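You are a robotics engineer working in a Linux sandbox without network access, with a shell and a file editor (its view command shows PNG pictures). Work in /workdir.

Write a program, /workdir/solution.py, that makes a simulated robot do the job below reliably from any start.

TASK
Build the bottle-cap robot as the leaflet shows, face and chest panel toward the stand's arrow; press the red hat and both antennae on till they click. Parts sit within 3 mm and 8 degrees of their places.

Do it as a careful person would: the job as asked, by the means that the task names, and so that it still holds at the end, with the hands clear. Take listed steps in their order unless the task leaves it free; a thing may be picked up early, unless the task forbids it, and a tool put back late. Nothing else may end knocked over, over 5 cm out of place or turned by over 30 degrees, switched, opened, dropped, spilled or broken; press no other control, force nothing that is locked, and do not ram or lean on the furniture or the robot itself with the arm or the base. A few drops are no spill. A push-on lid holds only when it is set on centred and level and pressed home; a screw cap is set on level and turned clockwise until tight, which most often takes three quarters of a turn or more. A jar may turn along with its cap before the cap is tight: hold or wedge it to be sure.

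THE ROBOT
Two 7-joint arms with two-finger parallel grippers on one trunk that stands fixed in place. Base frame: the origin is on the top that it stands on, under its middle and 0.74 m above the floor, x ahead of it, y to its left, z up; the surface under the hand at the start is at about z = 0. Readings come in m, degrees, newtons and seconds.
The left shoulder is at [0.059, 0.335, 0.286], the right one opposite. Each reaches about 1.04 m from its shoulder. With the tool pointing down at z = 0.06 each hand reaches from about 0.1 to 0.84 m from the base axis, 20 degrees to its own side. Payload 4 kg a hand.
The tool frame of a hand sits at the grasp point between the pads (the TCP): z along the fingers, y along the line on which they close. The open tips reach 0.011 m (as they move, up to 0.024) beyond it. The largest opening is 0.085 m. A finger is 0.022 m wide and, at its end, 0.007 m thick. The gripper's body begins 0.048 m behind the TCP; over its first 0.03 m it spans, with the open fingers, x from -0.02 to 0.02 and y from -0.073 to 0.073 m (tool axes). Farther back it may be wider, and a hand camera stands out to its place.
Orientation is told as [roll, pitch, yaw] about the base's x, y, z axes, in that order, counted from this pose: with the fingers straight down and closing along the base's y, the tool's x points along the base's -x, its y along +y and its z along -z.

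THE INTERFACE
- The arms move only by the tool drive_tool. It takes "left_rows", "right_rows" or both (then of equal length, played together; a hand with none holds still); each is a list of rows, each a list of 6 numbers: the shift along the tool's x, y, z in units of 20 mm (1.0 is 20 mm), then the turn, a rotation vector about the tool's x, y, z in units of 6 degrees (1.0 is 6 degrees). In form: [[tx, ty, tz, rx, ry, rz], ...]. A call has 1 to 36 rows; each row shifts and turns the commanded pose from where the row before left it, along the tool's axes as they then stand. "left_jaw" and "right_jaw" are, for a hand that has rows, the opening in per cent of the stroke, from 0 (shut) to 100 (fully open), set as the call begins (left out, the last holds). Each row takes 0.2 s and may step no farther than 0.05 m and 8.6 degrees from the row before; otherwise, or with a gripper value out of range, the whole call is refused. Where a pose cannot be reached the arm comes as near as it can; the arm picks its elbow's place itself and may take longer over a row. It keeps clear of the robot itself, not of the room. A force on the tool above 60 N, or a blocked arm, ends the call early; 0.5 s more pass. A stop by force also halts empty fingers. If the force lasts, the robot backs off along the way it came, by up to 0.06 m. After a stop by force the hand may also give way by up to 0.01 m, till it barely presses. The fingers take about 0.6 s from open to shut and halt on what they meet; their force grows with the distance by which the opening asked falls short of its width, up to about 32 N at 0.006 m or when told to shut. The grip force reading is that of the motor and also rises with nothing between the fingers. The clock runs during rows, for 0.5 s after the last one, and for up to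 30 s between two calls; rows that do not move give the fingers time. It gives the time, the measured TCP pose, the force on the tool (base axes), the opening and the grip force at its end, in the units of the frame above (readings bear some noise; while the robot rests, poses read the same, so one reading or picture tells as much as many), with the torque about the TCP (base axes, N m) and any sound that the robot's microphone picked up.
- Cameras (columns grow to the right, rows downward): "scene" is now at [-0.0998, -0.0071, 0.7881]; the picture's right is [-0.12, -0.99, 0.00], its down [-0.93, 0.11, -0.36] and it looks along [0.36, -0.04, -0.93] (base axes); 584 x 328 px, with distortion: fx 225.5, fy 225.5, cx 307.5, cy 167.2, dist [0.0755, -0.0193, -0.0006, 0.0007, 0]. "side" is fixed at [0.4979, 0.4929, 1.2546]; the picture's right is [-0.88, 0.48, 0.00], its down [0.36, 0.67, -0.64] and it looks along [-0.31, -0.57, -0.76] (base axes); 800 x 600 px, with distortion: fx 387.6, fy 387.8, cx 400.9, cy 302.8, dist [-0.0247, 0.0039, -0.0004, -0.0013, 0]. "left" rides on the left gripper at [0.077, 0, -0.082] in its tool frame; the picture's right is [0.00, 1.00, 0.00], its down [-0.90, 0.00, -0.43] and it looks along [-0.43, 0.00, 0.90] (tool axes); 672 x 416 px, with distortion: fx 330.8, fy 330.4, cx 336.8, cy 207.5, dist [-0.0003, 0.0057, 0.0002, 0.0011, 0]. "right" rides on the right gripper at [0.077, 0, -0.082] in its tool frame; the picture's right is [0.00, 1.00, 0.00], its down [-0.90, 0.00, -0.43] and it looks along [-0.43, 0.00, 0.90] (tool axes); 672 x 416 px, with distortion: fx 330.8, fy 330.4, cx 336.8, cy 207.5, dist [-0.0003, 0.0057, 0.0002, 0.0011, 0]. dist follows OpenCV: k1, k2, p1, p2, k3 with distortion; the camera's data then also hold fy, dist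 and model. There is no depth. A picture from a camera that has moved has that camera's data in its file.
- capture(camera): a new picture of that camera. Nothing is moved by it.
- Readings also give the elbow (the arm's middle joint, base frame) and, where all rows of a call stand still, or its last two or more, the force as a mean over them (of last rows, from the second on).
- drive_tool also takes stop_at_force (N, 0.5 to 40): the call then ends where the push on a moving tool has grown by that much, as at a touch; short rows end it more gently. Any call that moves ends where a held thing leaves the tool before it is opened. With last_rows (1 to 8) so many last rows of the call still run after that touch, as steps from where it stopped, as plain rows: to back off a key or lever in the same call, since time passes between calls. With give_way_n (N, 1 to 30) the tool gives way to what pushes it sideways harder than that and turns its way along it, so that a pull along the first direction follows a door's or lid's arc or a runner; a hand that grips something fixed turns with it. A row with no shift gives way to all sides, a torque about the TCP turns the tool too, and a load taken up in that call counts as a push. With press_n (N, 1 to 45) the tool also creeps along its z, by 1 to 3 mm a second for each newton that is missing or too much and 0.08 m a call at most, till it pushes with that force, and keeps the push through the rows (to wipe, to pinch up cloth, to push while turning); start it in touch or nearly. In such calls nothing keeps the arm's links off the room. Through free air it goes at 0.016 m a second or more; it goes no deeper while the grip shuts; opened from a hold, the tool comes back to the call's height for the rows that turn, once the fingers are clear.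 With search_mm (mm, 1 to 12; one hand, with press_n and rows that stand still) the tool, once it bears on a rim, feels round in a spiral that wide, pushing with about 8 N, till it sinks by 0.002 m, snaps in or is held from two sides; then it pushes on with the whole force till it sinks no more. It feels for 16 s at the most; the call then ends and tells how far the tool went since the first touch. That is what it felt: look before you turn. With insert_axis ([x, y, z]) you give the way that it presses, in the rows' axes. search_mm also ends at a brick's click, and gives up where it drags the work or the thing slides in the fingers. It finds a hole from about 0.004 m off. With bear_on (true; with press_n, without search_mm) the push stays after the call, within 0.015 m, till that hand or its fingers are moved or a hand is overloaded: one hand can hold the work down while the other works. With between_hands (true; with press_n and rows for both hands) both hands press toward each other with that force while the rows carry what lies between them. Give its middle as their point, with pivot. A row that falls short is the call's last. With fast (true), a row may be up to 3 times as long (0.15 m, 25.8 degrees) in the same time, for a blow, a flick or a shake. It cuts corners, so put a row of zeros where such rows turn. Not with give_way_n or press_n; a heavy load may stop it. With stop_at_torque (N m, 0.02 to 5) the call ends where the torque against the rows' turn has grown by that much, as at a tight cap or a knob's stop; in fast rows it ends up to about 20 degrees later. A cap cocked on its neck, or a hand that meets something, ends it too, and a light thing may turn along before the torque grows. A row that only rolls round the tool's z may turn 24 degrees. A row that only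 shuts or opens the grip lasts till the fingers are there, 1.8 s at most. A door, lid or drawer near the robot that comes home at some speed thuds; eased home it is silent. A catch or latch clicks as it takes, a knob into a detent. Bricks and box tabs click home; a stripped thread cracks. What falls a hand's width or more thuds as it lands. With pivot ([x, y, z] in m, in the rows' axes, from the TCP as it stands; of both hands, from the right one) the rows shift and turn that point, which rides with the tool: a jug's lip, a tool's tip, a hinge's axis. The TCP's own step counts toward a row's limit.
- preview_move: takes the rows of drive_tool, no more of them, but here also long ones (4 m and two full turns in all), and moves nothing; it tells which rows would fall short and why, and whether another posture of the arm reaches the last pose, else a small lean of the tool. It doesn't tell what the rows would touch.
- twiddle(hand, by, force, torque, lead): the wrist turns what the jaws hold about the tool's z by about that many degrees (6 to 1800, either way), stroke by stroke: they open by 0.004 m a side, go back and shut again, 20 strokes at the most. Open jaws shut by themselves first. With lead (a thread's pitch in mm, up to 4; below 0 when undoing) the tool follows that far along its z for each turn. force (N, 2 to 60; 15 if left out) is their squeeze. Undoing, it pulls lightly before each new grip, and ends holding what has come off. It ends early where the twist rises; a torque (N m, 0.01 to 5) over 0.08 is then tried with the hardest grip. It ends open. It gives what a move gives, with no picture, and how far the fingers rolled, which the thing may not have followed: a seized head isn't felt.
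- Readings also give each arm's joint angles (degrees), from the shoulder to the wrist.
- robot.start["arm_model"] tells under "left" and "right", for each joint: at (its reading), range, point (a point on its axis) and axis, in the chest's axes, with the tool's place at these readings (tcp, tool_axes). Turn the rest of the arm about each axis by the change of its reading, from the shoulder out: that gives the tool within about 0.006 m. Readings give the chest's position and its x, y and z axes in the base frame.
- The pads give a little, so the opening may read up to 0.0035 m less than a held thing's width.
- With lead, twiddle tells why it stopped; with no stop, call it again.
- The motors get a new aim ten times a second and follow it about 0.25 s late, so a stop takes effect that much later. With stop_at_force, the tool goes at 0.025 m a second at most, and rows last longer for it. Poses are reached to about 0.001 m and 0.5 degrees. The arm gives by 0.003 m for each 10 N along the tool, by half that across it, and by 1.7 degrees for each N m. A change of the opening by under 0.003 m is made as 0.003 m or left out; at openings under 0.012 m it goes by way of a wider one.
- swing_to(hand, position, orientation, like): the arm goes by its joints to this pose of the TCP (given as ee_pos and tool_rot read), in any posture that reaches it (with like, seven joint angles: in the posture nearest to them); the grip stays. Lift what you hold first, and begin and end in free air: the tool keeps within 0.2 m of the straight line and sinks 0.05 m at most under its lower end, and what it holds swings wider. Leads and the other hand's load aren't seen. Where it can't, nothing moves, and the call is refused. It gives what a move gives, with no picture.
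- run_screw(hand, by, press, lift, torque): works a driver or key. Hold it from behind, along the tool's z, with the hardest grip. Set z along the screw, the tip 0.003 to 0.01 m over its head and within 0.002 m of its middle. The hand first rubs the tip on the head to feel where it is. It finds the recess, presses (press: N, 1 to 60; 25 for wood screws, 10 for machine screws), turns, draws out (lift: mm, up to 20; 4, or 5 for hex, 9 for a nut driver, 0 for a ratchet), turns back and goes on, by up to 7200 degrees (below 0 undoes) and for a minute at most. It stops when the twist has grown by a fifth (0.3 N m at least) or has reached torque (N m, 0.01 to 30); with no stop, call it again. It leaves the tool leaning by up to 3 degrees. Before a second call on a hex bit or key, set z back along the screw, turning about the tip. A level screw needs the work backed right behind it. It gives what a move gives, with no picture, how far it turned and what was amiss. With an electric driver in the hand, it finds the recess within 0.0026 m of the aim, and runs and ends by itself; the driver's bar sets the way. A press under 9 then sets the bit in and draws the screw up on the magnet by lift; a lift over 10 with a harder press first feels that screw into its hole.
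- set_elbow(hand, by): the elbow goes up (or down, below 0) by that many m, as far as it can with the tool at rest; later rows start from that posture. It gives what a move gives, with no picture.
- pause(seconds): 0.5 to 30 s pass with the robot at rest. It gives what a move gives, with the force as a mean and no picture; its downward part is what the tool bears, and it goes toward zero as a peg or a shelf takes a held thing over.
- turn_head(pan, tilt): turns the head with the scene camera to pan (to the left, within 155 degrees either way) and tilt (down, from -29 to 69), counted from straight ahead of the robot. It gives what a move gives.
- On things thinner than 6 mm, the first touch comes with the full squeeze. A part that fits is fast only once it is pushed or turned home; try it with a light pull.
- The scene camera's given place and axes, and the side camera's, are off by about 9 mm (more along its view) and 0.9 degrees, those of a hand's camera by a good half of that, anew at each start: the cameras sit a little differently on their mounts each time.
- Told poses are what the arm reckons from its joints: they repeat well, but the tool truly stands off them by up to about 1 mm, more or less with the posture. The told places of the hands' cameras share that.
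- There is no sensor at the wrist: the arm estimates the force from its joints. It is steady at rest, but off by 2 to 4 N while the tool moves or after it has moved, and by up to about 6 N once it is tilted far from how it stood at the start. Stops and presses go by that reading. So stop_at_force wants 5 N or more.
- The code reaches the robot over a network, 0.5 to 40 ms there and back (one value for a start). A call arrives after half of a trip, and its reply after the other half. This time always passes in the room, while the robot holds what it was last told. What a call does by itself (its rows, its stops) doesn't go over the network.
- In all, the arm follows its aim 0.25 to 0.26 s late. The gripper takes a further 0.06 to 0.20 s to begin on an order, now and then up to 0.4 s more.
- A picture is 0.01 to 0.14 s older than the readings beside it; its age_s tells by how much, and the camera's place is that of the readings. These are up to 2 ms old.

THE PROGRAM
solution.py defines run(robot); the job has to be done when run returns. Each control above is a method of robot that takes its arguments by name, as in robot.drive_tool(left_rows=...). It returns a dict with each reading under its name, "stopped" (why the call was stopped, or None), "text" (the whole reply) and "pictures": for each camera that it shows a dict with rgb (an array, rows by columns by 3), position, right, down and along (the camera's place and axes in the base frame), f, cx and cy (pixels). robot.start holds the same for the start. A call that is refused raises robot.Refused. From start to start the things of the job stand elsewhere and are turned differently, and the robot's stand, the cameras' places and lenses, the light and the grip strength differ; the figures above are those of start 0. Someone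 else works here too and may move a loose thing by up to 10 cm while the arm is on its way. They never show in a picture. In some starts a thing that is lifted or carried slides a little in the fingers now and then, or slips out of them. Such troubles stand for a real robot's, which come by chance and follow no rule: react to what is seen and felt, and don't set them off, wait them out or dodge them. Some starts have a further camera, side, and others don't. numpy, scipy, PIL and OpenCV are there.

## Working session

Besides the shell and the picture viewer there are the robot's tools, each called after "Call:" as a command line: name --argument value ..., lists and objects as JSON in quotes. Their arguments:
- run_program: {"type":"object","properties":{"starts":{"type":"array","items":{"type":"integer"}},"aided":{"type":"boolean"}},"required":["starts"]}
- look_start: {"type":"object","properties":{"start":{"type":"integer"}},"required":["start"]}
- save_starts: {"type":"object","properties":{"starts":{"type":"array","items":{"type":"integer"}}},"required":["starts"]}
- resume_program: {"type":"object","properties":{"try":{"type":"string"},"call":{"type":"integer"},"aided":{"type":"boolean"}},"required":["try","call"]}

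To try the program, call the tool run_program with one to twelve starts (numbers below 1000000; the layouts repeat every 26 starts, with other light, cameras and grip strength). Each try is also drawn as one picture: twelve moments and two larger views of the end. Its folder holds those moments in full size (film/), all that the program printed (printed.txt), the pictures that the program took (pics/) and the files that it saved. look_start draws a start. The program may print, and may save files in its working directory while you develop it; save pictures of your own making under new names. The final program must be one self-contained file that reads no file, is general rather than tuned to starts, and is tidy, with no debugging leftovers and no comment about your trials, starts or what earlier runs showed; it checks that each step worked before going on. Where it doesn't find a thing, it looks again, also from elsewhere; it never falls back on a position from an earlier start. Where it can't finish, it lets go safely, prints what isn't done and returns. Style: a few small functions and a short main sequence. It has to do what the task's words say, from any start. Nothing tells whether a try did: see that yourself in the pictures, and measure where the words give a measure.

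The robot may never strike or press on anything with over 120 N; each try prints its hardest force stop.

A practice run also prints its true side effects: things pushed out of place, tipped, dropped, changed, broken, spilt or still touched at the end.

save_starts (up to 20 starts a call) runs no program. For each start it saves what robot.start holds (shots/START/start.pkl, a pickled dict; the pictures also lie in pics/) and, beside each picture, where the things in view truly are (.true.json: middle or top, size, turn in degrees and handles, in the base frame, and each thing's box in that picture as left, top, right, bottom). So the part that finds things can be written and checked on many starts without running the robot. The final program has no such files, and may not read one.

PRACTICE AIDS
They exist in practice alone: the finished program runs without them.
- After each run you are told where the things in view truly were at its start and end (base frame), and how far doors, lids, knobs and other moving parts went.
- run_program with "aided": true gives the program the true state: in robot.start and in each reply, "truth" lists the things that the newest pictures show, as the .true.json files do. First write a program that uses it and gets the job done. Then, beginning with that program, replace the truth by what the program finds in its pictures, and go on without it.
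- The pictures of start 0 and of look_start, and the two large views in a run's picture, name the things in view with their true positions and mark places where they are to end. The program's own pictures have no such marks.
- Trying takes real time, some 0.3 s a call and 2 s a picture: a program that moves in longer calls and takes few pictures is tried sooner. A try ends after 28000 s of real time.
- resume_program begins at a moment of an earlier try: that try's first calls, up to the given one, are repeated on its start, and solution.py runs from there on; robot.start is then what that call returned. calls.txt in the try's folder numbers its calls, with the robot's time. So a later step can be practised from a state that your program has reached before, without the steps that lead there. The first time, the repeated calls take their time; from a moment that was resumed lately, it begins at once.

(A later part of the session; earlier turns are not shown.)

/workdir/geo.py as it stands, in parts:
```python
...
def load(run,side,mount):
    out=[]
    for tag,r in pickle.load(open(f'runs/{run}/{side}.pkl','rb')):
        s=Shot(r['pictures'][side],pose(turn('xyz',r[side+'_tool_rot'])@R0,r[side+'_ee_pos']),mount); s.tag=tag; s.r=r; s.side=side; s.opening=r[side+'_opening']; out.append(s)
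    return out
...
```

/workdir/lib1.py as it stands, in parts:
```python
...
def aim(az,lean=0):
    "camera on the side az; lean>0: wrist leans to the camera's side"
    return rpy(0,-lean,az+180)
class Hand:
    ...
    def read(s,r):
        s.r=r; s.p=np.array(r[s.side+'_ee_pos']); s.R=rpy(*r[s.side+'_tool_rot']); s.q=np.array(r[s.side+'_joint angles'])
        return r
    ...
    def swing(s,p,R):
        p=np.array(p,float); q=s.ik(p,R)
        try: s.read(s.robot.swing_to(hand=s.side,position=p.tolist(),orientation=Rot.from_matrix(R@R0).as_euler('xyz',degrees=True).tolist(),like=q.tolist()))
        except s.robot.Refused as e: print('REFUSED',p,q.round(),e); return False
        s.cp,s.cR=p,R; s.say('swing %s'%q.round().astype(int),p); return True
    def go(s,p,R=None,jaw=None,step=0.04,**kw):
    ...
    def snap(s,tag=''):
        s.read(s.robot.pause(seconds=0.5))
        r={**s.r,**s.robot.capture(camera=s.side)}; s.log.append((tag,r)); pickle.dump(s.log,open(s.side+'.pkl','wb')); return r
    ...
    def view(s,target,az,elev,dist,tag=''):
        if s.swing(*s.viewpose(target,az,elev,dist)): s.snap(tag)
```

View /workdir/v/a.png

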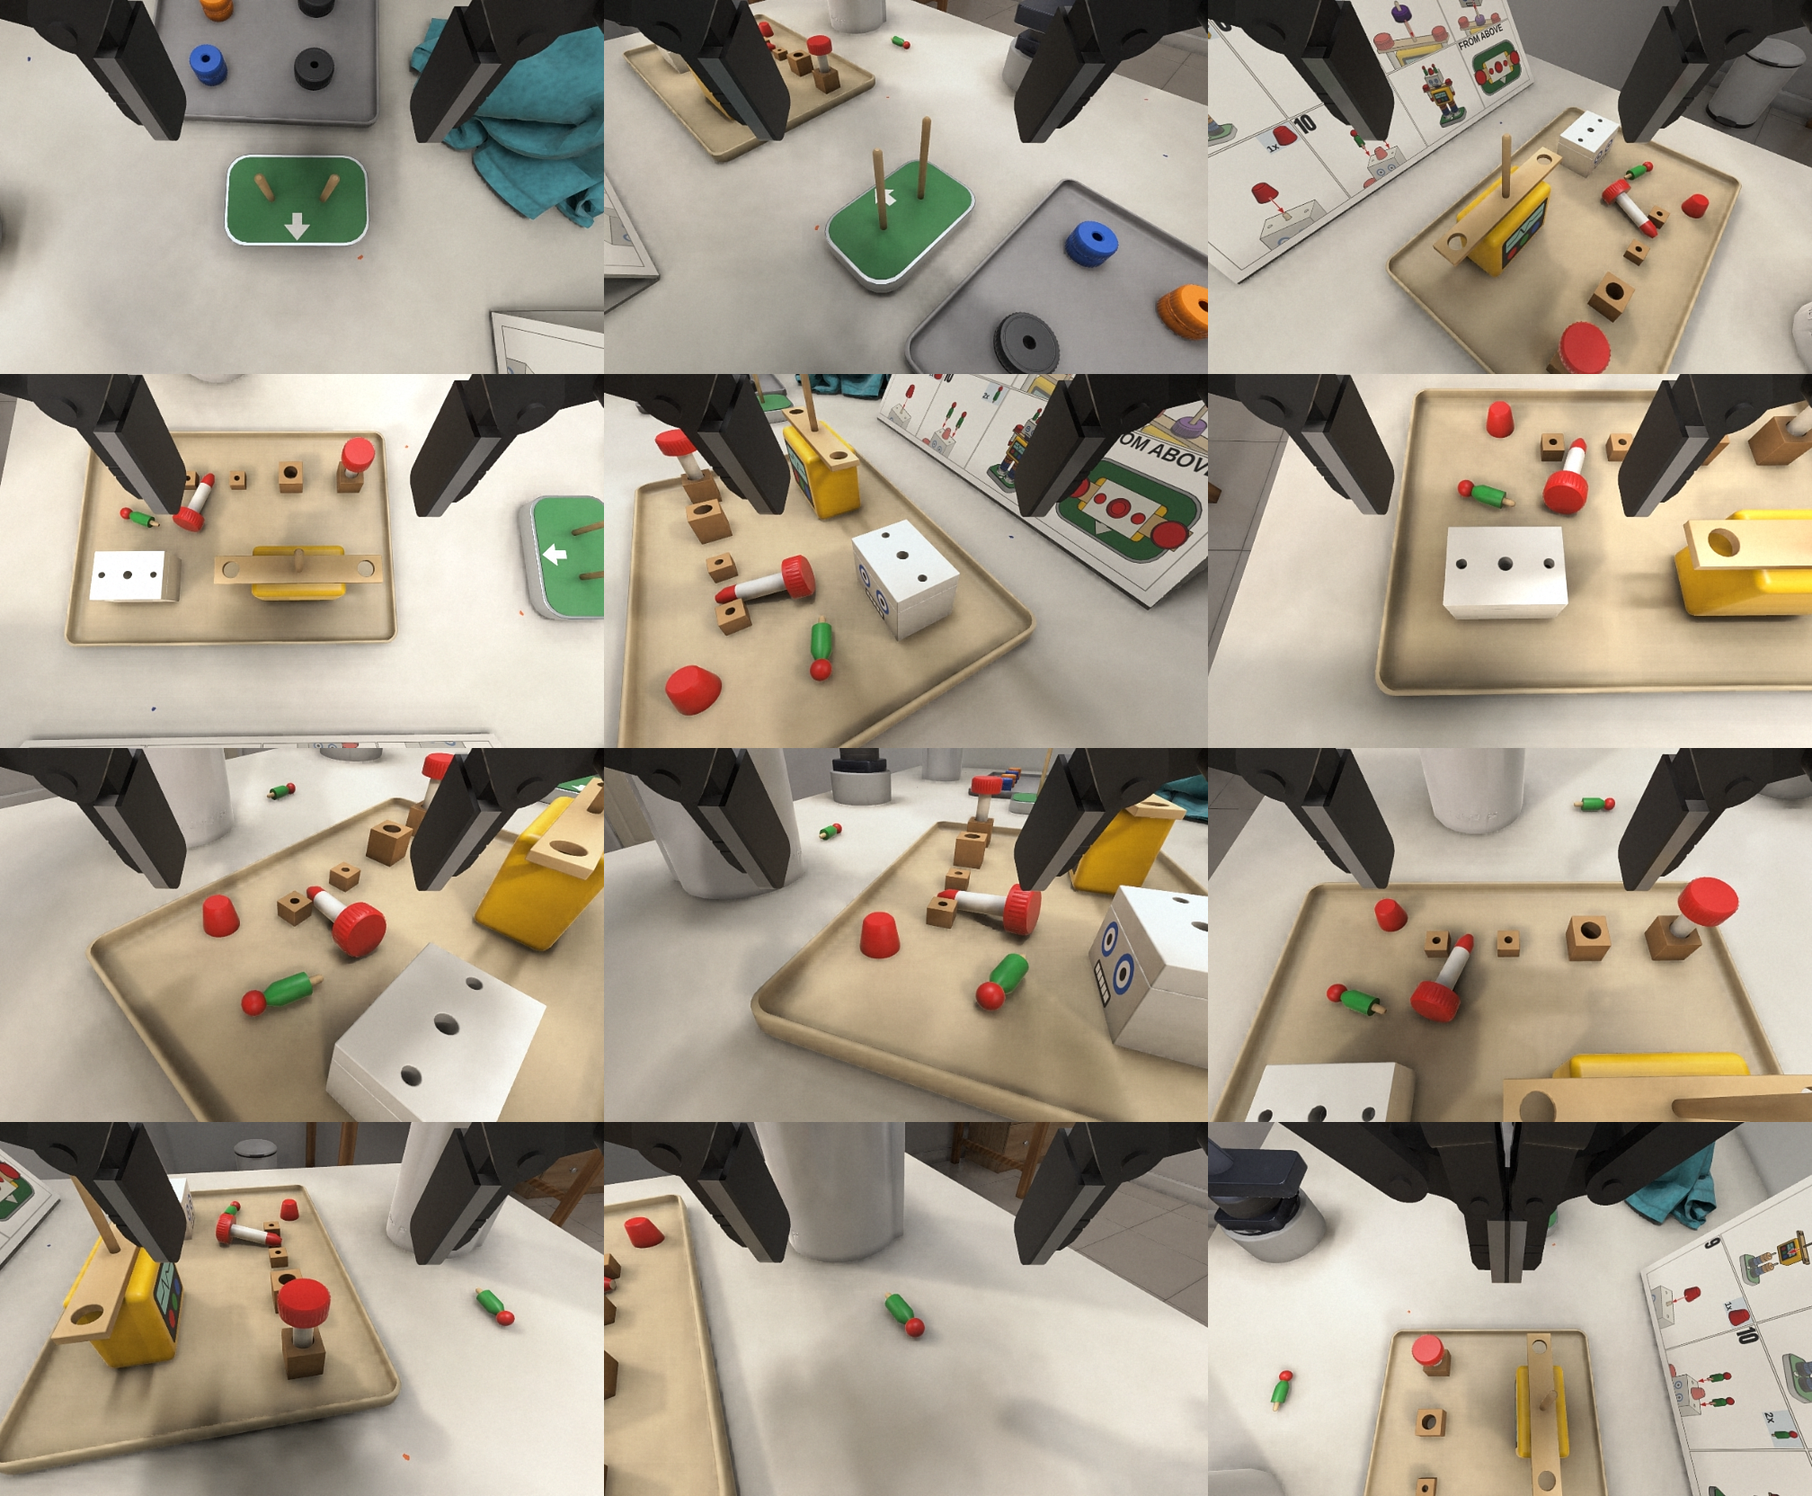

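```bash
cd /workdir && time python3 g2.py; cat runs/007_start0/calls.txt | head -12; python3 -c "
import pickle
r=pickle.load(open('runs/007_start0/right.pkl','rb'))[0][1]
print(r.keys()); print(r['text'])
s=pickle.load(open('shots/0/start.pkl','rb')); print(s.keys()); print(s['arm_model']['right'])
"
```

```text
stand [0.3073 0.0369 0.    ] [-0.   0.   0.3] {'gw': 119.14, 'gd': 74.78, 'gc': 19.55, 'h': 16.26, 'sp': 22.17, 'r': 2.96, 'top': 101.98, 'a0': 12.03, 'a1': 22.1, 'a2': 35.52, 'aw': 11.39, 'bw': 4.13} [0.26 0.3  0.23 0.27 0.24 0.21 0.2  0.37 0.2  0.2  0.22 0.21]
wide [0.3256 0.2435 0.004 ] [-0.  -0.   0.4] {'r': 18.92, 'h': 13.44, 'hole': 3.88} [0.25 0.33 0.22]
neck [0.3286 0.3339 0.004 ] [-0.  -0.   1.7] {'r': 14.95, 'h': 11.44, 'hole': 3.7} [0.13 0.24 0.21]
leg [0.2259 0.2318 0.004 ] [ 0.  0. -1.] {'r': 15.04, 'h': 22.28, 'hole': 3.53} [0.26 0.27 0.35 0.35 0.31]
leg [0.2235 0.1611 0.004 ] [ 0.  0. -7.] {'r': 15.01, 'h': 22.27, 'hole': 3.65} [0.24 0.26 0.33 0.42]
body [ 0.332 -0.235  0.004] [  0.   -0.  -89.1] {'w': 74.92, 'd': 41.12, 'h': 60.13, 'bw': 132.26, 'bd': 21.79, 'bt': 64.96, 'hx': 53.24, 'hr': 6.84, 'r': 2.98, 'top': 127.09} [0.23 0.33 0.37 0.26 0.27 0.21]
head [ 0.3342 -0.3827  0.004 ] [  0.    0.  -89.1] {'w': 60.2, 'd': 42.04, 'h': 39.77, 'r': 3.76, 'ax': 22.13, 'ar': 2.76} [0.24 0.27 0.23 0.18 0.16 0.15 0.22 0.19 0.2  0.18 0.2  0.38 0.2 ]
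hat [ 0.2055 -0.3876  0.004 ] [-0.  -0.   5.6] {'r0': 11.06, 'r1': 8.13, 'h': 17.51} [0.17 0.15 0.16 0.12 0.13 0.12 0.12 0.14 0.18 0.11 0.22 0.14]
arm [ 0.2278 -0.1833  0.004 ] [-0.   0.  -3.7] {'r': 13.95, 'z0': 49.92, 'z1': 61.62, 'sr': 6.03, 't1': 12.0, 'tr': 3.0} [0.32 0.25 0.25 0.19 0.17 0.2  0.36 0.2  0.32]
arm [ 0.2225 -0.3271  0.008 ] [ -0.8  79.5 -18.3] {'r': 14.0, 'z0': 50.58, 'z1': 62.46, 'sr': 6.09, 't1': 15.43, 'tr': 3.57} [0.25 0.23 0.24 0.23 0.23 0.35 0.29 0.29 0.27 0.29 0.27 0.38 0.23 0.29 0.65]
antenna [ 0.2786 -0.3764  0.0097] [-85.6  88.6 164.7] {'pr': 2.1, 'z0': 8.57, 'r': 5.78, 'z1': 24.63, 'z2': 30.73, 'r2': 2.93, 'br': 5.85, 'bz': 35.85} [0.22 0.25 0.11 0.21 0.19 0.25 0.2  0.26 0.31 0.23 0.26 0.24 0.28]
tray [ 0.284  -0.2977  0.    ] [  0.   -0.  -89.2] {'w': 300.0, 'd': 210.0, 'h': 14.0, 'by': -54.54, 'x1': -115.15, 'x2': -50.05, 'x3': 10.63, 'x4': 58.68, 's1': 23.32, 'h1': 27.63, 'r1': 6.34, 's2': 15.69, 'h2': 15.55, 'r2': 0.44} [0.48 0.36 0.34 0.32 0.33 0.4  0.52 0.43 0.37 0.32 0.48 0.59 0.33 0.38 0.34]
1 12.1 s swing_to
2 26.8 s swing_to
3 28.6 s swing_to
4 29.6 s pause
5 29.6 s capture
6 33.5 s swing_to
7 34.5 s pause
8 34.5 s capture
9 37.2 s swing_to
10 38.2 s pause
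11 38.2 s capture
12 41.1 s swing_to
dict_keys(['stopped', 'text', 'time', 'left_ee_pos', 'left_tool_rot', 'left_force', 'left_mean force', 'left_moment', 'left_opening', 'left_grasp_force', 'left_joint angles', 'left_elbow', 'right_ee_pos', 'right_tool_rot', 'right_force', 'right_mean force', 'right_moment', 'right_opening', 'right_grasp_force', 'right_joint angles', 'right_elbow', 'chest position', 'chest axes', 'head pan, tilt', 'truth', 'pictures', 'taken'])
taken
dict_keys(['stopped', 'text', 'time', 'left_ee_pos', 'left_tool_rot', 'left_force', 'left_moment', 'left_opening', 'left_grasp_force', 'left_joint angles', 'left_elbow', 'right_ee_pos', 'right_tool_rot', 'right_force', 'right_moment', 'right_opening', 'right_grasp_force', 'right_joint angles', 'right_elbow', 'chest position', 'chest axes', 'head pan, tilt', 'pictures', 'arm_model'])
{'at': [0.1, 21.85, -36.55, 93.06, 13.67, 69.58, 140.47], 'range': [[-175.0, 175.0], [-126.0, 126.0], [-175.0, 175.0], [2.0, 145.0], [-175.0, 175.0], [-117.0, 117.0], [-175.0, 175.0]], 'point': [[0.06, -0.33, -0.1283], [0.06, -0.3354, 0.0], [0.1383, -0.3416, 0.1953], [0.2131, -0.3364, 0.392], [0.3604, -0.207, 0.3208], [0.4369, -0.1437, 0.284], [0.4369, -0.1435, 0.1165]], 'axis': [[0.0, 0.0, 1.0], [-0.0018, 1.0, 0.0], [-0.3722, -0.0007, -0.9282], [-0.5542, 0.8023, 0.2216], [-0.7236, -0.596, 0.3481], [-0.6357, 0.7719, 0.0002], [-0.0006, -0.0007, 1.0]], 'slides': [False, False, False, False, False, False, False], 'tcp': [0.437, -0.1434, -0.0255], 'tool_axes': [[-1.0, 0.0009, -0.0005], [0.0009, 1.0, 0.0007], [0.0006, 0.0007, -1.0]]}
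real	0m13.204s
user	0m19.390s
sys	0m1.240s
```

```bash
cd /workdir && cat lib1.py > solution.py && cat >> solution.py <<'EOF'

def rest(h,w=''):
    r=h.read(h.robot.pause(seconds=0.6)); print('   rest',w,h.p,r[h.side+'_tool_rot'],r[h.side+'_mean force'],r[h.side+'_opening'],[l for l in r['text'].split('\n') if l.split(':')[0].split('_')[0] not in('left','right','time','chest position','chest axes','head pan, tilt')])
    return np.array(r[h.side+'_mean force'])
def jaw(h,mm):
    r=h.read(h.robot.drive_tool(**{h.side+'_rows':[[0]*6]*5,h.side+'_jaw':mm/0.85})); print('   jaw',mm,r[h.side+'_opening'],r[h.side+'_grasp_force'],r[h.side+'_force'],r['stopped'])
def press(h,n,**kw):
    r=h.read(h.robot.drive_tool(**{h.side+'_rows':[[0]*6]*10},press_n=n,**kw)); h.cp,h.cR=h.p,h.R
    print('   press',n,kw,h.p,r[h.side+'_force'],r['time'],[l for l in r['text'].split('\n') if l.split(':')[0].split('_')[0] not in('left','right','time','chest position','chest axes','head pan, tilt')])
Z=np.array([0,0,1.])
def pick(h,p,R,op,up=0.2):
    p=np.array(p); h.swing([p[0],p[1],up],R); h.go(p+0.03*Z,jaw=op/0.85); h.go(p+0.008*Z); h.go(h.cp+p+0.008*Z-h.p-0.008*Z,step=0.004); jaw(h,0); h.snap('grasp'); off=h.p-p; h.go([p[0],p[1],up]); return off
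def place(h,p,R,rim,op,up=0.2,err=(0,0,0),search=True):
    p=np.array(p)+err; h.swing([p[0],p[1],up],R); a=np.array([p[0],p[1],rim]); h.go(a+0.02*Z); h.go(a+0.008*Z,step=0.004)
    h.go(h.cp+a+0.004*Z-h.p,step=0.002); h.snap('hover'); f0=rest(h,'hover')
    h.go(h.cp-0.008*Z,step=0.002); f=rest(h,'in')
    if f[2]-f0[2]>4 and search:
        h.snap('blocked'); h.go(h.cp+0.004*Z); press(h,8,search_mm=4,insert_axis=(R.T@-Z).tolist()); rest(h,'searched')
    h.go([h.cp[0],h.cp[1],p[2]],step=0.004,stop_at_force=7); rest(h,'down'); h.snap('down'); jaw(h,op); h.go([p[0],p[1],up]); h.snap('after')
def run(robot):
    L,R=Hand(robot,'left'),Hand(robot,'right')
    R.swing([0.3,-0.4,0.35],aim(-40)); L.swing([0.3,0.25,0.25],aim(-30))
    L.swing([0.42,0.15,0.12],aim(0)); 
    for op in (0,35,85):
        jaw(L,op); L.go([0.42,0.15,0.035]); rest(L,'free'); press(L,6); rest(L,'table %d'%op); L.go(L.cp+0.03*Z)
    L.go([0.42,0.15,0.2])
    S=np.array([0.3073,0.0369,0]); D=[S+[0.0221,0.0001,0],S-[0.0221,0.0001,0]]
    items=[((0.3225,0.1635),14,16,38),((0.3256,0.2435),14,16,38),((0.2235,0.1611),24,30,30),((0.229,0.3016),24,30,30),((0.2259,0.2318),24,54,30),((0.231,0.372),24,54,30)]
    errs=[(0,0,0),(0.0015,0,0),(0,0.0022,0),(0.003,0,0),(0,0,0),(0,0,0)]
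    for k,((x,y),hh,z,w) in enumerate(items):
        print('== item',k)
        tz=0.0213+(hh-10)*1e-3
        off=pick(L,[x,y,0.004+tz],aim(0),w+16,0.16)
        place(L,D[k%2]+[off[0],0,z*1e-3+tz],aim(0),0.102+tz,w+12,0.16,errs[k])
    L.swing([0.3,0.33,0.35],aim(-30))
    print('== body')
    tz=0.0197+0.045
    off=pick(R,[0.332+0.0004,-0.235-0.022,0.004+tz],aim(-89.1),62,0.25)
    place(R,S+[0.022,0.0001,0.078+tz],aim(0.3),0.102+tz,62,0.25)
    print('== arm')
    tz=0.0213+0.052
    off=pick(R,[0.2278,-0.1833,0.004+tz],aim(-30),44,0.27)
    place(R,S+[0.0532,0.0003,0.0925+tz],aim(0),0.143+tz,44,0.27)
    R.swing([0.3,-0.4,0.35],aim(-40))
    print('== neck')
    tz=0.0213+0.002
    off=pick(L,[0.3286,0.3339,0.004+tz],aim(0),46,0.27)
    place(L,S+[0,0,0.1425+tz],aim(0),0.205+tz,42,0.27)
    L.swing([0.3,0.33,0.35],aim(-30))
    print('== head')
    tz=0.0197+0.022
    off=pick(R,[0.3342,-0.3827,0.004+tz],aim(-89.1),62,0.3)
    place(R,S+[0,0,0.1545+tz],aim(0.3),0.205+tz,62,0.3)
    print('== hat')
    tz=0.0215+0.003
    G=aim(-22,22); c=np.array([0.2055,-0.3876,0.004+0.007])-0.0215*G[:,2]
    R.swing(c+0.2*Z,G); R.go(c+0.03*Z,jaw=45); R.go(c,step=0.004); jaw(R,0); R.snap('hat'); R.go(c+0.28*Z)
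    G=aim(0,22); place(R,S+[0,0,0.1945+0.007]-0.0215*G[:,2],G,(S+[0,0,0.205+0.007]-0.0215*G[:,2])[2],40,0.3)
    R.swing(S+0.27*Z,aim(0)); jaw(R,0); R.go(S+0.245*Z)
    for n in (6,12,20,30,40): press(R,n); rest(R)
    R.go(S+0.3*Z); jaw(R,60); R.snap('hat done')
    print('== antenna')
    u=np.array([-0.0076,-0.0196,0]); u/=np.linalg.norm(u); az=np.degrees(np.arctan2(-u[1],-u[0])); G=aim(az,-45)
    corner=np.array([0.2786,-0.3764,0.0055])+0.022*u; c=corner-G@[-0.011,0,0.0215]
    R.swing(c+0.25*Z,G); R.go(c+0.03*Z,jaw=30); R.snap('ant'); R.go(c+0.008*Z); R.go(R.cp+c-R.p,step=0.002); rest(R); jaw(R,0); R.snap('ant'); off=R.p-c; print(off); R.go(c+0.3*Z)
    G=aim(180,45); peg=S+[-0.0221,0,0.1945]
    tcp=lambda p: p+[0.0042,0,0.022]-G@[-0.011,0,0.0215]
    place(R,tcp(peg-0.006*Z),G,tcp(peg)[2],22,0.31)
    R.swing(peg+0.1*Z,aim(90)); R.snap('ant in'); jaw(R,0); R.go(peg+0.07*Z)
    for n in (6,12,20,30,40): press(R,n); rest(R)
    R.go(peg+0.13*Z); jaw(R,85); R.view(S+0.18*Z,-110,30,0.22,'end')
EOF
```

```text
(no output)
```

Call:
run_program --starts '[0]'

```text
start 0: the program ran to its end; ended at 527 s after 374 calls; force stops 0; side effects: none; picture: runs/008_start0/film.png
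truly, at the start (base frame, m): robot stand middle [0.308, 0.037, 0.051], turned 0.0 degrees; wide bottle cap middle [0.322, 0.164, 0.011], turned -92.0 degrees; blue leg piece middle [0.224, 0.162, 0.016], turned -92.0 degrees; orange leg piece middle [0.231, 0.372, 0.016], turned -92.0 degrees; robot arm middle [0.228, -0.184, 0.035], turned -89.0 degrees; wide bottle cap middle [0.325, 0.244, 0.011], turned -92.0 degrees; blue leg piece middle [0.229, 0.302, 0.016], turned -92.0 degrees; orange leg piece middle [0.226, 0.232, 0.016], turned -92.0 degrees; robot arm middle [0.252, -0.336, 0.014], turned 70.0 degrees; robot body middle [0.332, -0.235, 0.067], turned -89.0 degrees; bottle cap middle [0.328, 0.334, 0.01], turned -92.0 degrees; robot head middle [0.334, -0.382, 0.024], turned -89.0 degrees; antenna middle [0.271, -0.396, 0.01], turned -20.0 degrees; antenna middle [0.066, -0.212, 0.006], turned -179.0 degrees; toothpaste cap middle [0.206, -0.387, 0.013], turned 78.0 degrees; robot leaflet middle [0.571, -0.265, 0.133], turned -89.0 degrees
truly, at the end (base frame, m): robot stand middle [0.309, 0.039, 0.051], turned 1.0 degrees; wide bottle cap middle [0.331, 0.04, 0.025], turned -92.0 degrees; blue leg piece middle [0.331, 0.04, 0.044], turned -93.0 degrees; orange leg piece middle [0.231, 0.371, 0.016], turned -92.0 degrees; robot arm middle [0.362, 0.037, 0.123], turned -57.0 degrees; wide bottle cap middle [0.287, 0.039, 0.025], turned -92.0 degrees; blue leg piece middle [0.229, 0.301, 0.016], turned -92.0 degrees; orange leg piece middle [0.226, 0.231, 0.016], turned -92.0 degrees; robot arm middle [0.252, -0.336, 0.014], turned 70.0 degrees; robot body middle [0.31, 0.035, 0.14], turned 1.0 degrees; bottle cap middle [0.31, 0.033, 0.148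], turned -88.0 degrees; robot head middle [0.311, 0.031, 0.174], turned 8.0 degrees; antenna middle [0.295, 0.038, 0.2], turned -62.0 degrees; antenna middle [0.066, -0.212, 0.006], turned -179.0 degrees; toothpaste cap middle [0.31, 0.03, 0.203], turned 101.0 degrees; grey parts tray middle [0.278, 0.262, 0.007], turned -92.0 degrees
476, 1.232595164407831e-32, 0.7071067811865475]} [0.2647 0.0379 0.222 ] [1.1, -3.8, 8.5] 480.9 ["right joints allow a turn about the tool's z of: [270.0, -130.0]", 'the right tool went since the first touch: [-0.0007, -0.0002, -0.0006]']
   rest searched [0.2648 0.0379 0.2221] [0.7, -45.3, 0.2] [1.13, -3.76, 8.38] 0.0115 []
right go [0.2647 0.0379 0.2179] -> [0.2651 0.0381 0.2217] [0.7, -45.9, -0.4] [ 90  22  -3 117  57  60  48] None [0.9, -3.2, 14.8] 0.0115 482.9 []
   rest down [0.2651 0.038  0.2216] [0.7, -45.9, -0.3] [0.9, -3.2, 14.83] 0.0115 []
   jaw 22 0.0216 0.1 [1.1, -2.4, 0.7] None
right go [0.2664 0.0369 0.31  ] -> [0.2673 0.0358 0.3075] [0.3, -44.8, 0.0] [ 87  14  -5 108  50  70  64] None [1.3, -3.4, 0.9] 0.0216 488.9 []
right swing [58 18  0 88  0 75 32] [0.2852 0.0369 0.2945] -> [0.2854 0.0372 0.2947] [0.0, -0.1, -90.2] [58 18  0 88  0 75 32] None [0.7, -0.6, -1.0] 0.0216 493.1 []
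   jaw 0 0.0 26.3 [0.7, -0.5, -1.0] None
right go [0.2852 0.0369 0.2645] -> [0.2853 0.0372 0.2646] [0.0, -0.1, -90.1] [58 19  0 91  0 70 31] None [2.2, 0.2, 1.6] 0.0 496.6 []
   press 6 {} [0.2847 0.0368 0.2505] [1.5, 0.3, 0.3] 499.1 ["right joints allow a turn about the tool's z of: [270.0, -200.0]"]
   rest  [0.2847 0.0369 0.2507] [0.0, -0.1, -90.1] [1.52, 0.36, 0.33] 0.0 []
   press 12 {} [0.2849 0.0388 0.2288] [0.9, -0.1, 11.8] 502.7 ["right joints allow a turn about the tool's z of: [270.0, -210.0]"]
   rest  [0.2849 0.0388 0.2288] [0.2, 0.4, -90.0] [0.87, -0.15, 11.83] 0.0 []
   press 20 {} [0.2849 0.0402 0.2284] [-2.2, 0.2, 20.3] 506.3 ["right joints allow a turn about the tool's z of: [270.0, -210.0]"]
   rest  [0.285  0.0402 0.2284] [0.3, 0.8, -89.9] [-2.08, 0.17, 20.26] 0.0 []
   press 30 {} [0.2849 0.0417 0.2279] [-2.3, 0.2, 29.8] 509.9 ["right joints allow a turn about the tool's z of: [270.0, -210.0]"]
   rest  [0.2849 0.0416 0.2279] [0.4, 1.2, -89.9] [-2.31, 0.19, 29.77] 0.0 []
   press 40 {} [0.2847 0.044  0.2275] [-3.5, 2.8, 39.4] 513.5 ["right joints allow a turn about the tool's z of: [270.0, -210.0]"]
   rest  [0.2847 0.0441 0.2275] [0.6, 1.7, -89.8] [-3.47, 2.91, 39.28] 0.0 []
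right go [0.2852 0.0369 0.3245] -> [0.2864 0.0323 0.3012] [0.0, 0.0, -90.1] [57 17 -2 87  1 76 32] None [1.4, -0.1, 0.3] 0.0 515.7 []
   jaw 85 0.0851 0.1 [0.9, -0.3, 2.1] None
right swing [  38   -7    0  133  -37   29 -120] [ 0.2797 -0.0389  0.266 ] -> [ 0.2803 -0.0391  0.2665] [-0.2, -34.4, 70.3] [  36   -7   -2  132  -38   30 -119] None [1.3, -1.7, 1.3] 0.0851 526.0 []
```

```bash
cd /workdir && cut -c1-230 runs/008_start0/printed.txt | sed -e "s/\[\"[a-z]* joints allow a turn[^\"]*\"//" | awk '/^(left|right) (go|swing)/{sub(/\[[ 0-9-]+\] None/,"");} {print}' | sed -n 1,140p
```

```text
right swing [-16  -8   0 106   0  82 -24] [ 0.3  -0.4   0.35] -> [ 0.3001 -0.3997  0.35  ] [0.1, -0.1, 140.0]  [1.0, 0.5, 0.7] 0.0851 9.0 []
left swing [ 18  -3   0 121   0  62  12] [0.3  0.25 0.25] -> [0.3002 0.2499 0.25  ] [-0.3, 0.0, 150.1]  [1.2, 1.1, 0.9] 0.0851 16.4 []
left swing [ 27  27   0 111   0  43 -27] [0.42 0.15 0.12] -> [0.42   0.1498 0.1194] [0.0, -0.1, -180.0]  [-0.6, 1.0, 1.5] 0.0851 19.1 []
   jaw 0 0.0 22.0 [0.3, 0.6, 0.3] None
left go [0.42  0.15  0.035] -> [0.4195 0.1497 0.0351] [-0.1, -0.1, -180.0]  [0.5, 2.0, 0.7] 0.0 22.3 []
   rest free [0.4198 0.1502 0.0355] [0.0, -0.1, -180.0] [0.28, 1.82, 0.76] 0.0 []
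   press 6 {} [0.4202 0.15   0.0266] [-0.3, 2.4, 6.4] 25.9 ]
   rest table 0 [0.4202 0.15   0.0266] [0.0, 0.0, -180.0] [-0.31, 2.31, 6.37] 0.0 []
left go [0.4202 0.15   0.0566] -> [0.4197 0.1499 0.0556] [0.0, 0.0, -180.0]  [0.0, 1.3, -1.4] 0.0 27.7 []
   jaw 35 0.0347 0.0 [0.1, 1.3, -1.4] None
left go [0.42  0.15  0.035] -> [0.4192 0.1502 0.0341] [0.0, -0.1, -180.0]  [0.1, 0.2, 2.9] 0.0347 30.3 []
   rest free [0.4194 0.1502 0.0344] [0.0, 0.0, -180.0] [0.38, 0.05, 2.77] 0.0347 []
   press 6 {} [0.4197 0.1501 0.0314] [-0.2, 1.4, 5.7] 33.9 ]
   rest table 35 [0.4197 0.1501 0.0314] [0.1, 0.0, -180.0] [-0.18, 1.33, 5.68] 0.0352 []
left go [0.4197 0.1501 0.0614] -> [0.4194 0.1501 0.0605] [0.0, 0.0, -180.0]  [-0.5, 0.1, 1.2] 0.0347 35.7 []
   jaw 85 0.0851 0.1 [-0.6, 0.1, 1.3] None
left go [0.42  0.15  0.035] -> [0.4197 0.1499 0.0334] [0.0, 0.0, -180.0]  [-0.5, 0.0, 3.8] 0.0851 38.3 []
   rest free [0.4201 0.1499 0.0338] [0.0, 0.1, -180.0] [-0.63, -0.17, 3.78] 0.0851 []
   press 6 {} [0.4197 0.1501 0.0279] [-0.2, -0.5, 4.0] 41.9 ]
   rest table 85 [0.4198 0.1501 0.028 ] [0.0, 0.1, -180.0] [-0.22, -0.52, 3.98] 0.0851 []
left go [0.4197 0.1501 0.0579] -> [0.4201 0.1502 0.0587] [0.0, 0.1, -180.0]  [-1.3, 1.3, 0.9] 0.0851 43.8 []
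left go [0.42 0.15 0.2 ] -> [0.4199 0.1502 0.2007] [0.1, 0.1, 180.0]  [1.4, 0.6, -1.1] 0.0851 45.3 []
== item 0
left swing [ 32  13   0 123   0  44 -32] [0.3225 0.1635 0.16  ] -> [0.3222 0.1637 0.1601] [0.0, 0.1, 180.0]  [1.1, -0.5, 0.8] 0.0851 46.8 []
left go [0.3225 0.1635 0.0593] -> [0.3227 0.1635 0.0591] [0.0, 0.0, 180.0]  [-1.6, 0.7, 1.4] 0.0545 47.9 []
left go [0.3225 0.1635 0.0373] -> [0.3227 0.1636 0.0365] [0.0, 0.0, 180.0]  [-1.2, -0.3, 3.9] 0.0545 48.6 []
left go [0.3223 0.1634 0.0301] -> [0.3216 0.164  0.0296] [0.0, 0.1, 180.0]  [-1.5, -0.3, 1.9] 0.0545 49.5 []
   jaw 0 0.038 31.7 [-1.6, -0.6, 0.8] None
left go [0.3225 0.1635 0.16  ] -> [0.3219 0.1633 0.1599] [0.1, 0.1, 180.0]  [-0.9, 0.7, -1.0] 0.038 53.9 []
left swing [ 47  22   0 109   0  49 -47] [0.3286 0.037  0.16  ] -> [0.3287 0.0366 0.1596] [0.1, 0.1, 180.0]  [0.1, 2.9, 0.7] 0.038 55.5 []
left go [0.3286 0.037  0.1473] -> [0.3286 0.0366 0.1472] [0.1, 0.1, 180.0]  [-0.3, 1.1, 2.7] 0.038 56.2 []
left go [0.3286 0.037  0.1353] -> [0.3286 0.0368 0.136 ] [0.1, 0.1, 180.0]  [-1.1, 1.2, 2.5] 0.038 57.3 []
left go [0.3286 0.0372 0.1306] -> [0.3282 0.0374 0.1306] [0.0, 0.1, 180.0]  [-1.7, 0.4, 3.0] 0.038 58.4 []
   rest hover [0.3282 0.0374 0.1306] [0.1, 0.1, 180.0] [-1.54, 0.45, 2.9] 0.038 []
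left go [0.3286 0.0372 0.1226] -> [0.3295 0.0369 0.1229] [0.2, 0.1, 180.0]  [0.1, -2.2, 3.1] 0.038 62.1 []
   rest in [0.3289 0.0376 0.123 ] [0.1, 0.2, 180.0] [0.83, -1.44, 2.4] 0.038 []
left go [0.3286 0.0372 0.0413] -> [0.3287 0.0371 0.054 ] [0.1, 0.1, 180.0] [ 47  34  -1 115   1  31 -48] stopped in row 20 (left hand): the force on the tool changed by as much as was asked; the commanded pose now lies on the row'
   rest down [0.3288 0.037  0.054 ] [0.1, 0.1, 180.0] [-1.06, 0.67, 2.74] 0.038 []
   jaw 50 0.0499 0.1 [-1.0, 0.6, 2.6] None
left go [0.3286 0.037  0.16  ] -> [0.3281 0.0368 0.1601] [0.1, 0.1, 180.0]  [-0.3, 0.1, 0.1] 0.0499 72.7 []
== item 1
left swing [ 18   9   0 128   0  43 -18] [0.3256 0.2435 0.16  ] -> [0.325  0.2438 0.1606] [0.1, 0.2, -180.0]  [-0.6, -0.8, 1.8] 0.0499 75.9 []
left go [0.3256 0.2435 0.0593] -> [0.3256 0.2437 0.059 ] [0.0, 0.0, -180.0]  [-0.4, 0.9, 1.8] 0.0541 77.0 []
left go [0.3256 0.2435 0.0373] -> [0.3256 0.2435 0.0374] [0.1, 0.1, -180.0]  [-0.6, 2.8, 0.9] 0.0541 77.7 []
left go [0.3256 0.2435 0.0292] -> [0.3258 0.2435 0.0291] [0.1, 0.1, -180.0]  [-0.6, 1.5, 1.3] 0.0541 78.8 []
   jaw 0 0.038 32.0 [-1.0, 1.6, 1.6] None
left go [0.3256 0.2435 0.16  ] -> [0.3252 0.2429 0.1602] [0.1, 0.1, 180.0]  [-0.9, 0.9, -0.4] 0.038 83.2 []
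left swing [ 52  19   0 113   0  47 -52] [0.2869 0.0368 0.16  ] -> [0.287  0.0362 0.1598] [0.1, 0.1, 180.0]  [0.9, 1.7, 2.1] 0.038 85.6 []
left go [0.2869 0.0368 0.1473] -> [0.2865 0.0372 0.1472] [0.1, 0.1, -180.0]  [-0.4, 2.1, 1.5] 0.038 86.3 []
left go [0.2869 0.0368 0.1353] -> [0.2866 0.0367 0.1355] [0.1, 0.1, -180.0]  [-1.1, 2.1, 1.8] 0.038 87.4 []
left go [0.2872 0.0369 0.1311] -> [0.2868 0.0366 0.1309] [0.1, 0.1, -180.0]  [-0.6, 1.1, 1.8] 0.038 88.5 []
   rest hover [0.2868 0.0366 0.1311] [0.1, 0.1, -180.0] [-0.54, 1.09, 1.81] 0.038 []
left go [0.2872 0.0369 0.1231] -> [0.2865 0.0369 0.1225] [0.1, -0.1, 180.0]  [-3.3, 0.3, 3.5] 0.038 92.1 []
   rest in [0.287  0.037  0.1224] [0.1, 0.0, -180.0] [-2.88, 0.44, 2.93] 0.038 []
left go [0.2872 0.0369 0.0413] -> [0.2869 0.0371 0.0542] [0.1, 0.1, -180.0] [ 51  32  -1 120   1  28 -53] stopped in row 20 (left hand): the force on the tool changed by as much as was asked; the commanded pose now lies on the row
   rest down [0.2872 0.0367 0.0542] [0.1, 0.1, -180.0] [-0.41, 0.13, 2.02] 0.038 []
   jaw 50 0.0499 0.0 [-0.5, -0.1, 1.8] None
left go [0.2869 0.0368 0.16  ] -> [0.2874 0.0365 0.1605] [0.1, 0.1, -180.0]  [-0.1, 1.3, -0.3] 0.0499 102.8 []
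== item 2
left swing [ 46   4   0 135   0  41 -46] [0.2235 0.1611 0.16  ] -> [0.2235 0.1615 0.1601] [0.2, 0.2, -180.0]  [-0.6, -0.2, 1.4] 0.0499 105.5 []
left go [0.2235 0.1611 0.0693] -> [0.2235 0.1615 0.0691] [-0.1, -0.1, -180.0]  [-1.4, 0.1, 2.5] 0.046 106.6 []
left go [0.2235 0.1611 0.0473] -> [0.2232 0.1615 0.0467] [-0.1, -0.1, -180.0]  [-2.8, 0.1, 1.9] 0.046 107.3 []
left go [0.2238 0.1607 0.0399] -> [0.2233 0.1606 0.0395] [0.0, -0.1, -180.0]  [-2.5, -0.1, 2.6] 0.046 108.2 []
   jaw 0 0.0299 31.7 [-2.6, -0.2, 3.0] None
left go [0.2235 0.1611 0.16  ] -> [0.2235 0.1609 0.16  ] [0.0, -0.1, -180.0]  [-1.1, 1.3, -1.5] 0.0299 112.2 []
left swing [ 47  22   0 109   0  49 -47] [0.3291 0.0392 0.16  ] -> [0.3288 0.0393 0.1595] [-0.1, -0.1, -180.0]  [-2.2, 3.4, 1.4] 0.0299 114.0 []
left go [0.3291 0.0392 0.1573] -> [0.3293 0.039  0.1574] [0.0, -0.1, -180.0]  [-2.6, 1.8, 2.2] 0.0299 114.8 []
left go [0.3291 0.0392 0.1453] -> [0.329  0.0393 0.1451] [-0.1, -0.1, -180.0]  [-1.0, 0.7, 2.1] 0.0299 115.9 []
left go [0.3292 0.0391 0.1415] -> [0.329  0.0392 0.1413] [-0.1, -0.1, -180.0]  [-0.2, 0.9, 2.7] 0.0299 116.8 []
   rest hover [0.3291 0.0391 0.1415] [0.0, -0.1, -180.0] [-0.19, 0.95, 2.75] 0.0299 []
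left go [0.3292 0.0391 0.1335] -> [0.3298 0.0384 0.1347] [0.2, 0.0, -180.0]  [-1.1, -1.2, 4.5] 0.0299 120.4 []
   rest in [0.3299 0.0384 0.1347] [0.2, 0.0, -180.0] [-1.07, -1.26, 4.43] 0.0299 []
left go [0.3292 0.0391 0.0653] -> [0.3289 0.0396 0.0678] [-0.1, -0.1, -180.0] [ 46  32  -1 115   1  33 -48] stopped in row 18 (left hand): the force on the tool changed by as much as was asked; the commanded pose now lies on the r
   rest down [0.3291 0.0394 0.0678] [-0.1, -0.1, -180.0] [-1.09, 1.83, 2.85] 0.0299 []
   jaw 42 0.0421 0.0 [-1.0, 1.7, 2.3] None
left go [0.3291 0.0392 0.16  ] -> [0.3292 0.0391 0.1599] [0.0, 0.0, -180.0]  [0.4, 0.7, 2.3] 0.0421 131.0 []
== item 3
left swing [ 10  -5   0 144   0  42 -10] [0.229  0.3016 0.16  ] -> [0.2287 0.3011 0.1597] [-0.1, 0.0, -179.9]  [2.4, 0.3, 0.0] 0.0421 134.7 []
left go [0.229  0.3016 0.0693] -> [0.229  0.3019 0.1462] [-0.1, -0.1, -179.9]  [1.5, 0.8, 2.1] 0.046 135.8 ['left hand out of reach, approached as far as the arm can: row 1 (row 1: joint 4 at its 
left go [0.229  0.3016 0.0473] -> [0.2291 0.3017 0.1439] [-0.1, -0.1, -180.0]  [1.0, 1.0, 1.6] 0.046 136.9 ['left hand out of reach, approached as far as the arm can: row 1 (row 1: joint 4 at its 
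left go [0.229  0.3016 0.0393] -> [0.2311 0.3023 0.1338] [-0.1, -0.5, -180.0]  [-1.4, 0.7, 0.0] 0.046 139.1 ['left hand out of reach, approached as far as the arm can: row 4 (row 4: joint 4 at its
   jaw 0 0.0 23.4 [-1.3, 0.6, 0.1] None
left go [0.229  0.3016 0.16  ] -> [0.2284 0.3016 0.1598] [-0.1, -0.2, -180.0]  [-0.6, -0.2, -0.3] 0.0 142.8 []
left swing [ 52  20   0 113   0  47 -52] [0.2903 0.0368 0.16  ] -> [0.2899 0.0373 0.1596] [0.0, 0.1, -180.0]  [-0.5, 2.0, 0.5] 0.0 149.3 []
left go [0.2903 0.0368 0.1573] -> [0.2902 0.037  0.1571] [0.0, 0.1, -180.0]  [-0.4, 1.4, 1.5] 0.0 150.0 []
left go [0.2903 0.0368 0.1453] -> [0.2903 0.0366 0.145 ] [0.0, 0.0, -179.9]  [-0.8, 0.2, 1.5] 0.0 151.1 []
left go [0.2903 0.037  0.1416] -> [0.2904 0.037  0.141 ] [-0.1, 0.0, -179.9]  [-0.6, 0.9, 1.9] 0.0 152.0 []
   rest hover [0.2906 0.0368 0.1413] [0.0, 0.0, -179.9] [-0.69, 0.93, 1.88] 0.0 []
left go [0.2903 0.037  0.1336] -> [0.29   0.0371 0.1334] [0.0, 0.0, -179.9]  [-1.0, 1.3, 2.6] 0.0 155.6 []
   rest in [0.2901 0.037  0.1337] [0.0, 0.1, -179.9] [-0.97, 1.17, 2.49] 0.0 []
left go [0.2903 0.037  0.0653] -> [0.2903 0.0363 0.1261] [0.0, 0.0, -179.9] [ 52  23   0 116   0  41 -52] stopped in row 4 (left hand): the force on the tool changed by as much as was asked; the commanded pose now lies on the row'
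   rest down [0.2902 0.0364 0.1261] [0.0, 0.1, -179.9] [-0.43, 1.69, 2.3] 0.0 []
   jaw 42 0.0416 0.0 [-0.5, 1.4, 1.5] None
left go [0.2903 0.0368 0.16  ] -> [0.2902 0.0376 0.1607] [0.1, 0.1, -179.9]  [-0.9, -0.1, -0.7] 0.0416 163.0 []
== item 4
left swing [ 31  -2   0 141   0  41 -31] [0.2259 0.2318 0.16  ] -> [0.2259 0.232  0.16  ] [0.1, 0.1, -179.9]  [0.9, -1.8, -0.6] 0.0416 165.9 []
left go [0.2259 0.2318 0.0693] -> [0.2262 0.2319 0.1162] [0.1, -0.2, -179.9]  [-0.5, 1.4, 2.3] 0.0455 167.6 ['left hand out of reach, approached as far as the arm can: row 2 (row 2: joint 4 at its
left go [0.2259 0.2318 0.0473] -> [0.2257 0.2319 0.1134] [0.1, -0.2, -179.9]  [-0.3, 1.3, 1.9] 0.0455 168.7 ['left hand out of reach, approached as far as the arm can: row 1 (row 1: joint 4 at its
left go [0.2259 0.2318 0.0393] -> [0.2272 0.2308 0.1063] [0.1, -0.2, 179.7]  [-0.3, 0.1, 1.2] 0.0455 170.3 ['left hand out of reach, approached as far as the arm can: row 3 (row 3: joint 4 
   jaw 0 0.0 25.5 [-0.7, 0.3, 1.2] None
left go [0.2259 0.2318 0.16  ] -> [0.2261 0.2314 0.1607] [0.2, -0.1, -179.7]  [-0.5, 0.2, -0.4] 0.0 174.1 []
left swing [ 47  22   0 108   0  49 -47] [0.3306 0.037  0.16  ] -> [0.331  0.037  0.1601] [0.0, -0.1, 179.9]  [-1.9, 2.2, 1.4] 0.0 179.4 []
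left go [0.3306 0.037  0.1573] -> [0.3308 0.0369 0.1574] [-0.1, -0.1, 179.9]  [-0.9, 1.5, 1.9] 0.0 180.1 []
left go [0.3306 0.037  0.1453] -> [0.3303 0.037  0.1449] [-0.1, -0.1, 179.9]  [0.4, 0.4, 4.4] 0.0 181.2 []
left go [0.3309 0.037  0.1417] -> [0.3305 0.0369 0.1414] [-0.1, -0.1, 179.9]  [1.0, -0.4, 4.9] 0.0 182.1 []
   rest hover [0.3306 0.0369 0.1415] [-0.1, -0.1, 179.9] [1.09, -0.3, 4.83] 0.0 []
left go [0.3309 0.037  0.1337] -> [0.3312 0.0378 0.1331] [-0.1, -0.1, 179.9]  [0.5, 0.8, 3.8] 0.0 185.7 []
   rest in [0.3312 0.0376 0.1336] [-0.1, -0.1, 179.9] [0.48, 0.72, 3.91] 0.0 []
left go [0.3309 0.037  0.0893] -> [0.331  0.0376 0.1263] [-0.1, -0.1, 179.9] [ 47  26   0 111   0  44 -47] stopped in row 4 (left hand): the force on the tool changed by as much as was asked; the commanded pose now lies on the row
   rest down [0.3311 0.0376 0.1263] [-0.1, -0.1, 179.9] [0.31, 0.62, 3.56] 0.0 []
   jaw 42 0.0423 0.0 [0.4, 0.4, 2.1] None
left go [0.3306 0.037  0.16  ] -> [0.3304 0.0364 0.16  ] [0.1, 0.0, 179.9]  [0.4, 0.6, -0.3] 0.0423 192.9 []
== item 5
left swing [-14  -4   0 143   0  41  14] [0.231 0.372 0.16 ] -> [0.2307 0.3725 0.1601] [-0.1, 0.0, 179.9]  [0.4, 0.4, 1.4] 0.0423 197.7 []
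left go [0.231  0.372  0.0693] -> [0.2308 0.3721 0.1378] [-0.1, 0.0, 179.9]  [-0.4, 1.2, 4.0] 0.0465 199.1 ['left hand out of reach, approached as far as the arm can: row 1 (row 1: joint 4 at its 
left go [0.231  0.372  0.0473] -> [0.2309 0.3721 0.1379] [-0.1, 0.0, 179.9]  [-0.4, 1.2, 4.1] 0.0465 199.8 ['left hand out of reach, approached as far as the arm can: row 1 (row 1: joint 4 at its 
left go [0.231  0.372  0.0393] -> [0.2309 0.3721 0.1379] [-0.1, 0.0, 179.9]  [-0.4, 1.1, 3.9] 0.0465 200.5 ['left hand out of reach, approached as far as the arm can: row 1 (row 1: joint 4 at its 
   jaw 0 0.0 26.0 [-0.5, 1.1, 4.0] None
left go [0.231 0.372 0.16 ] -> [0.2302 0.372  0.1601] [-0.1, 0.1, 179.9]  [-0.5, 1.3, 0.3] 0.0 204.1 []
left swing [ 52  19   0 113   0  47 -52] [0.2851 0.0368 0.16  ] -> [0.2851 0.0367 0.1597] [-0.2, -0.1, 179.9]  [1.1, 2.3, 2.4] 0.0 208.2 []
left go [0.2851 0.0368 0.1573] -> [0.2852 0.0366 0.1571] [-0.2, -0.1, 180.0]  [0.8, 1.6, 2.6] 0.0 208.9 []
left go [0.2851 0.0368 0.1453] -> [0.2854 0.0362 0.1452] [-0.2, -0.1, 179.9]  [-0.9, 0.8, 2.4] 0.0 210.0 []
left go [0.2848 0.0374 0.1414] -> [0.2848 0.0373 0.1406] [-0.2, -0.1, 180.0]  [0.1, 0.9, 2.4] 0.0 210.9 []
   rest hover [0.2848 0.0371 0.1408] [-0.2, -0.1, 179.9] [0.1, 0.84, 2.33] 0.0 []
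left go [0.2848 0.0374 0.1334] -> [0.2852 0.0374 0.1336] [-0.2, -0.1, 180.0]  [0.0, 0.9, 2.5] 0.0 214.5 []
   rest in [0.2853 0.0373 0.1338] [-0.2, -0.1, 180.0] [0.04, 0.98, 2.59] 0.0 []
left go [0.2848 0.0374 0.0893] -> [0.285 0.037 0.126] [-0.2, -0.1, 180.0] [ 51  23  -2 116   1  41 -54] stopped in row 4 (left hand): the force on the tool changed by as much as was asked; the commanded pose now lies on the row's 
   rest down [0.285  0.037  0.1261] [-0.2, -0.1, 180.0] [-0.42, 1.84, 3.54] 0.0 []
   jaw 42 0.0423 0.0 [-0.3, 1.3, 2.5] None
left go [0.2851 0.0368 0.16  ] -> [0.2848 0.0375 0.1601] [-0.1, 0.0, 179.9]  [0.5, 0.8, 0.0] 0.0423 221.7 []
left swing [  0 -10   0 107   0  83  30] [0.3  0.33 0.35] -> [0.2998 0.3305 0.3496] [0.3, -0.1, 150.1]  [0.5, 0.5, -0.5] 0.0423 227.6 []
== body
right swing [  15    1    0  117    0   62 -104] [ 0.3324 -0.257   0.25  ] -> [ 0.3323 -0.2569  0.2502] [0.0, 0.1, 91.1]  [1.9, -0.7, -0.1] 0.0851 232.3 []
right go [ 0.3324 -0.257   0.0987] -> [ 0.3322 -0.2565  0.0985] [0.1, 0.1, 91.1]  [1.1, -0.5, 0.7] 0.0623 233.6 []
right go [ 0.3324 -0.257   0.0767] -> [ 0.3317 -0.2569  0.077 ] [0.0, 0.1, 91.1]  [1.0, -0.3, 0.0] 0.0621 234.3 []
right go [ 0.3331 -0.2571  0.0684] -> [ 0.3325 -0.2571  0.068 ] [0.0, 0.1, 91.1]  [1.4, -0.8, 0.3] 0.0621 235.4 []
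   jaw 0 0.0421 31.3 [1.3, -0.5, 0.1] None
right go [ 0.3324 -0.257   0.25  ] -> [ 0.3319 -0.2565  0.2503] [-0.1, 0.1, 91.1]  [1.4, 0.0, -0.2] 0.0421 240.0 []
right swing [ 54  23   0  89   0  69 -53] [0.3293 0.037  0.25  ] -> [0.329  0.0371 0.2501] [-0.1, -0.1, -179.6]  [1.3, 0.8, 0.2] 0.0421 243.2 []
right go [0.3293 0.037  0.1867] -> [0.3292 0.0371 0.1862] [-0.1, -0.2, -179.6]  [0.1, -0.3, -0.5] 0.0421 244.2 []
```

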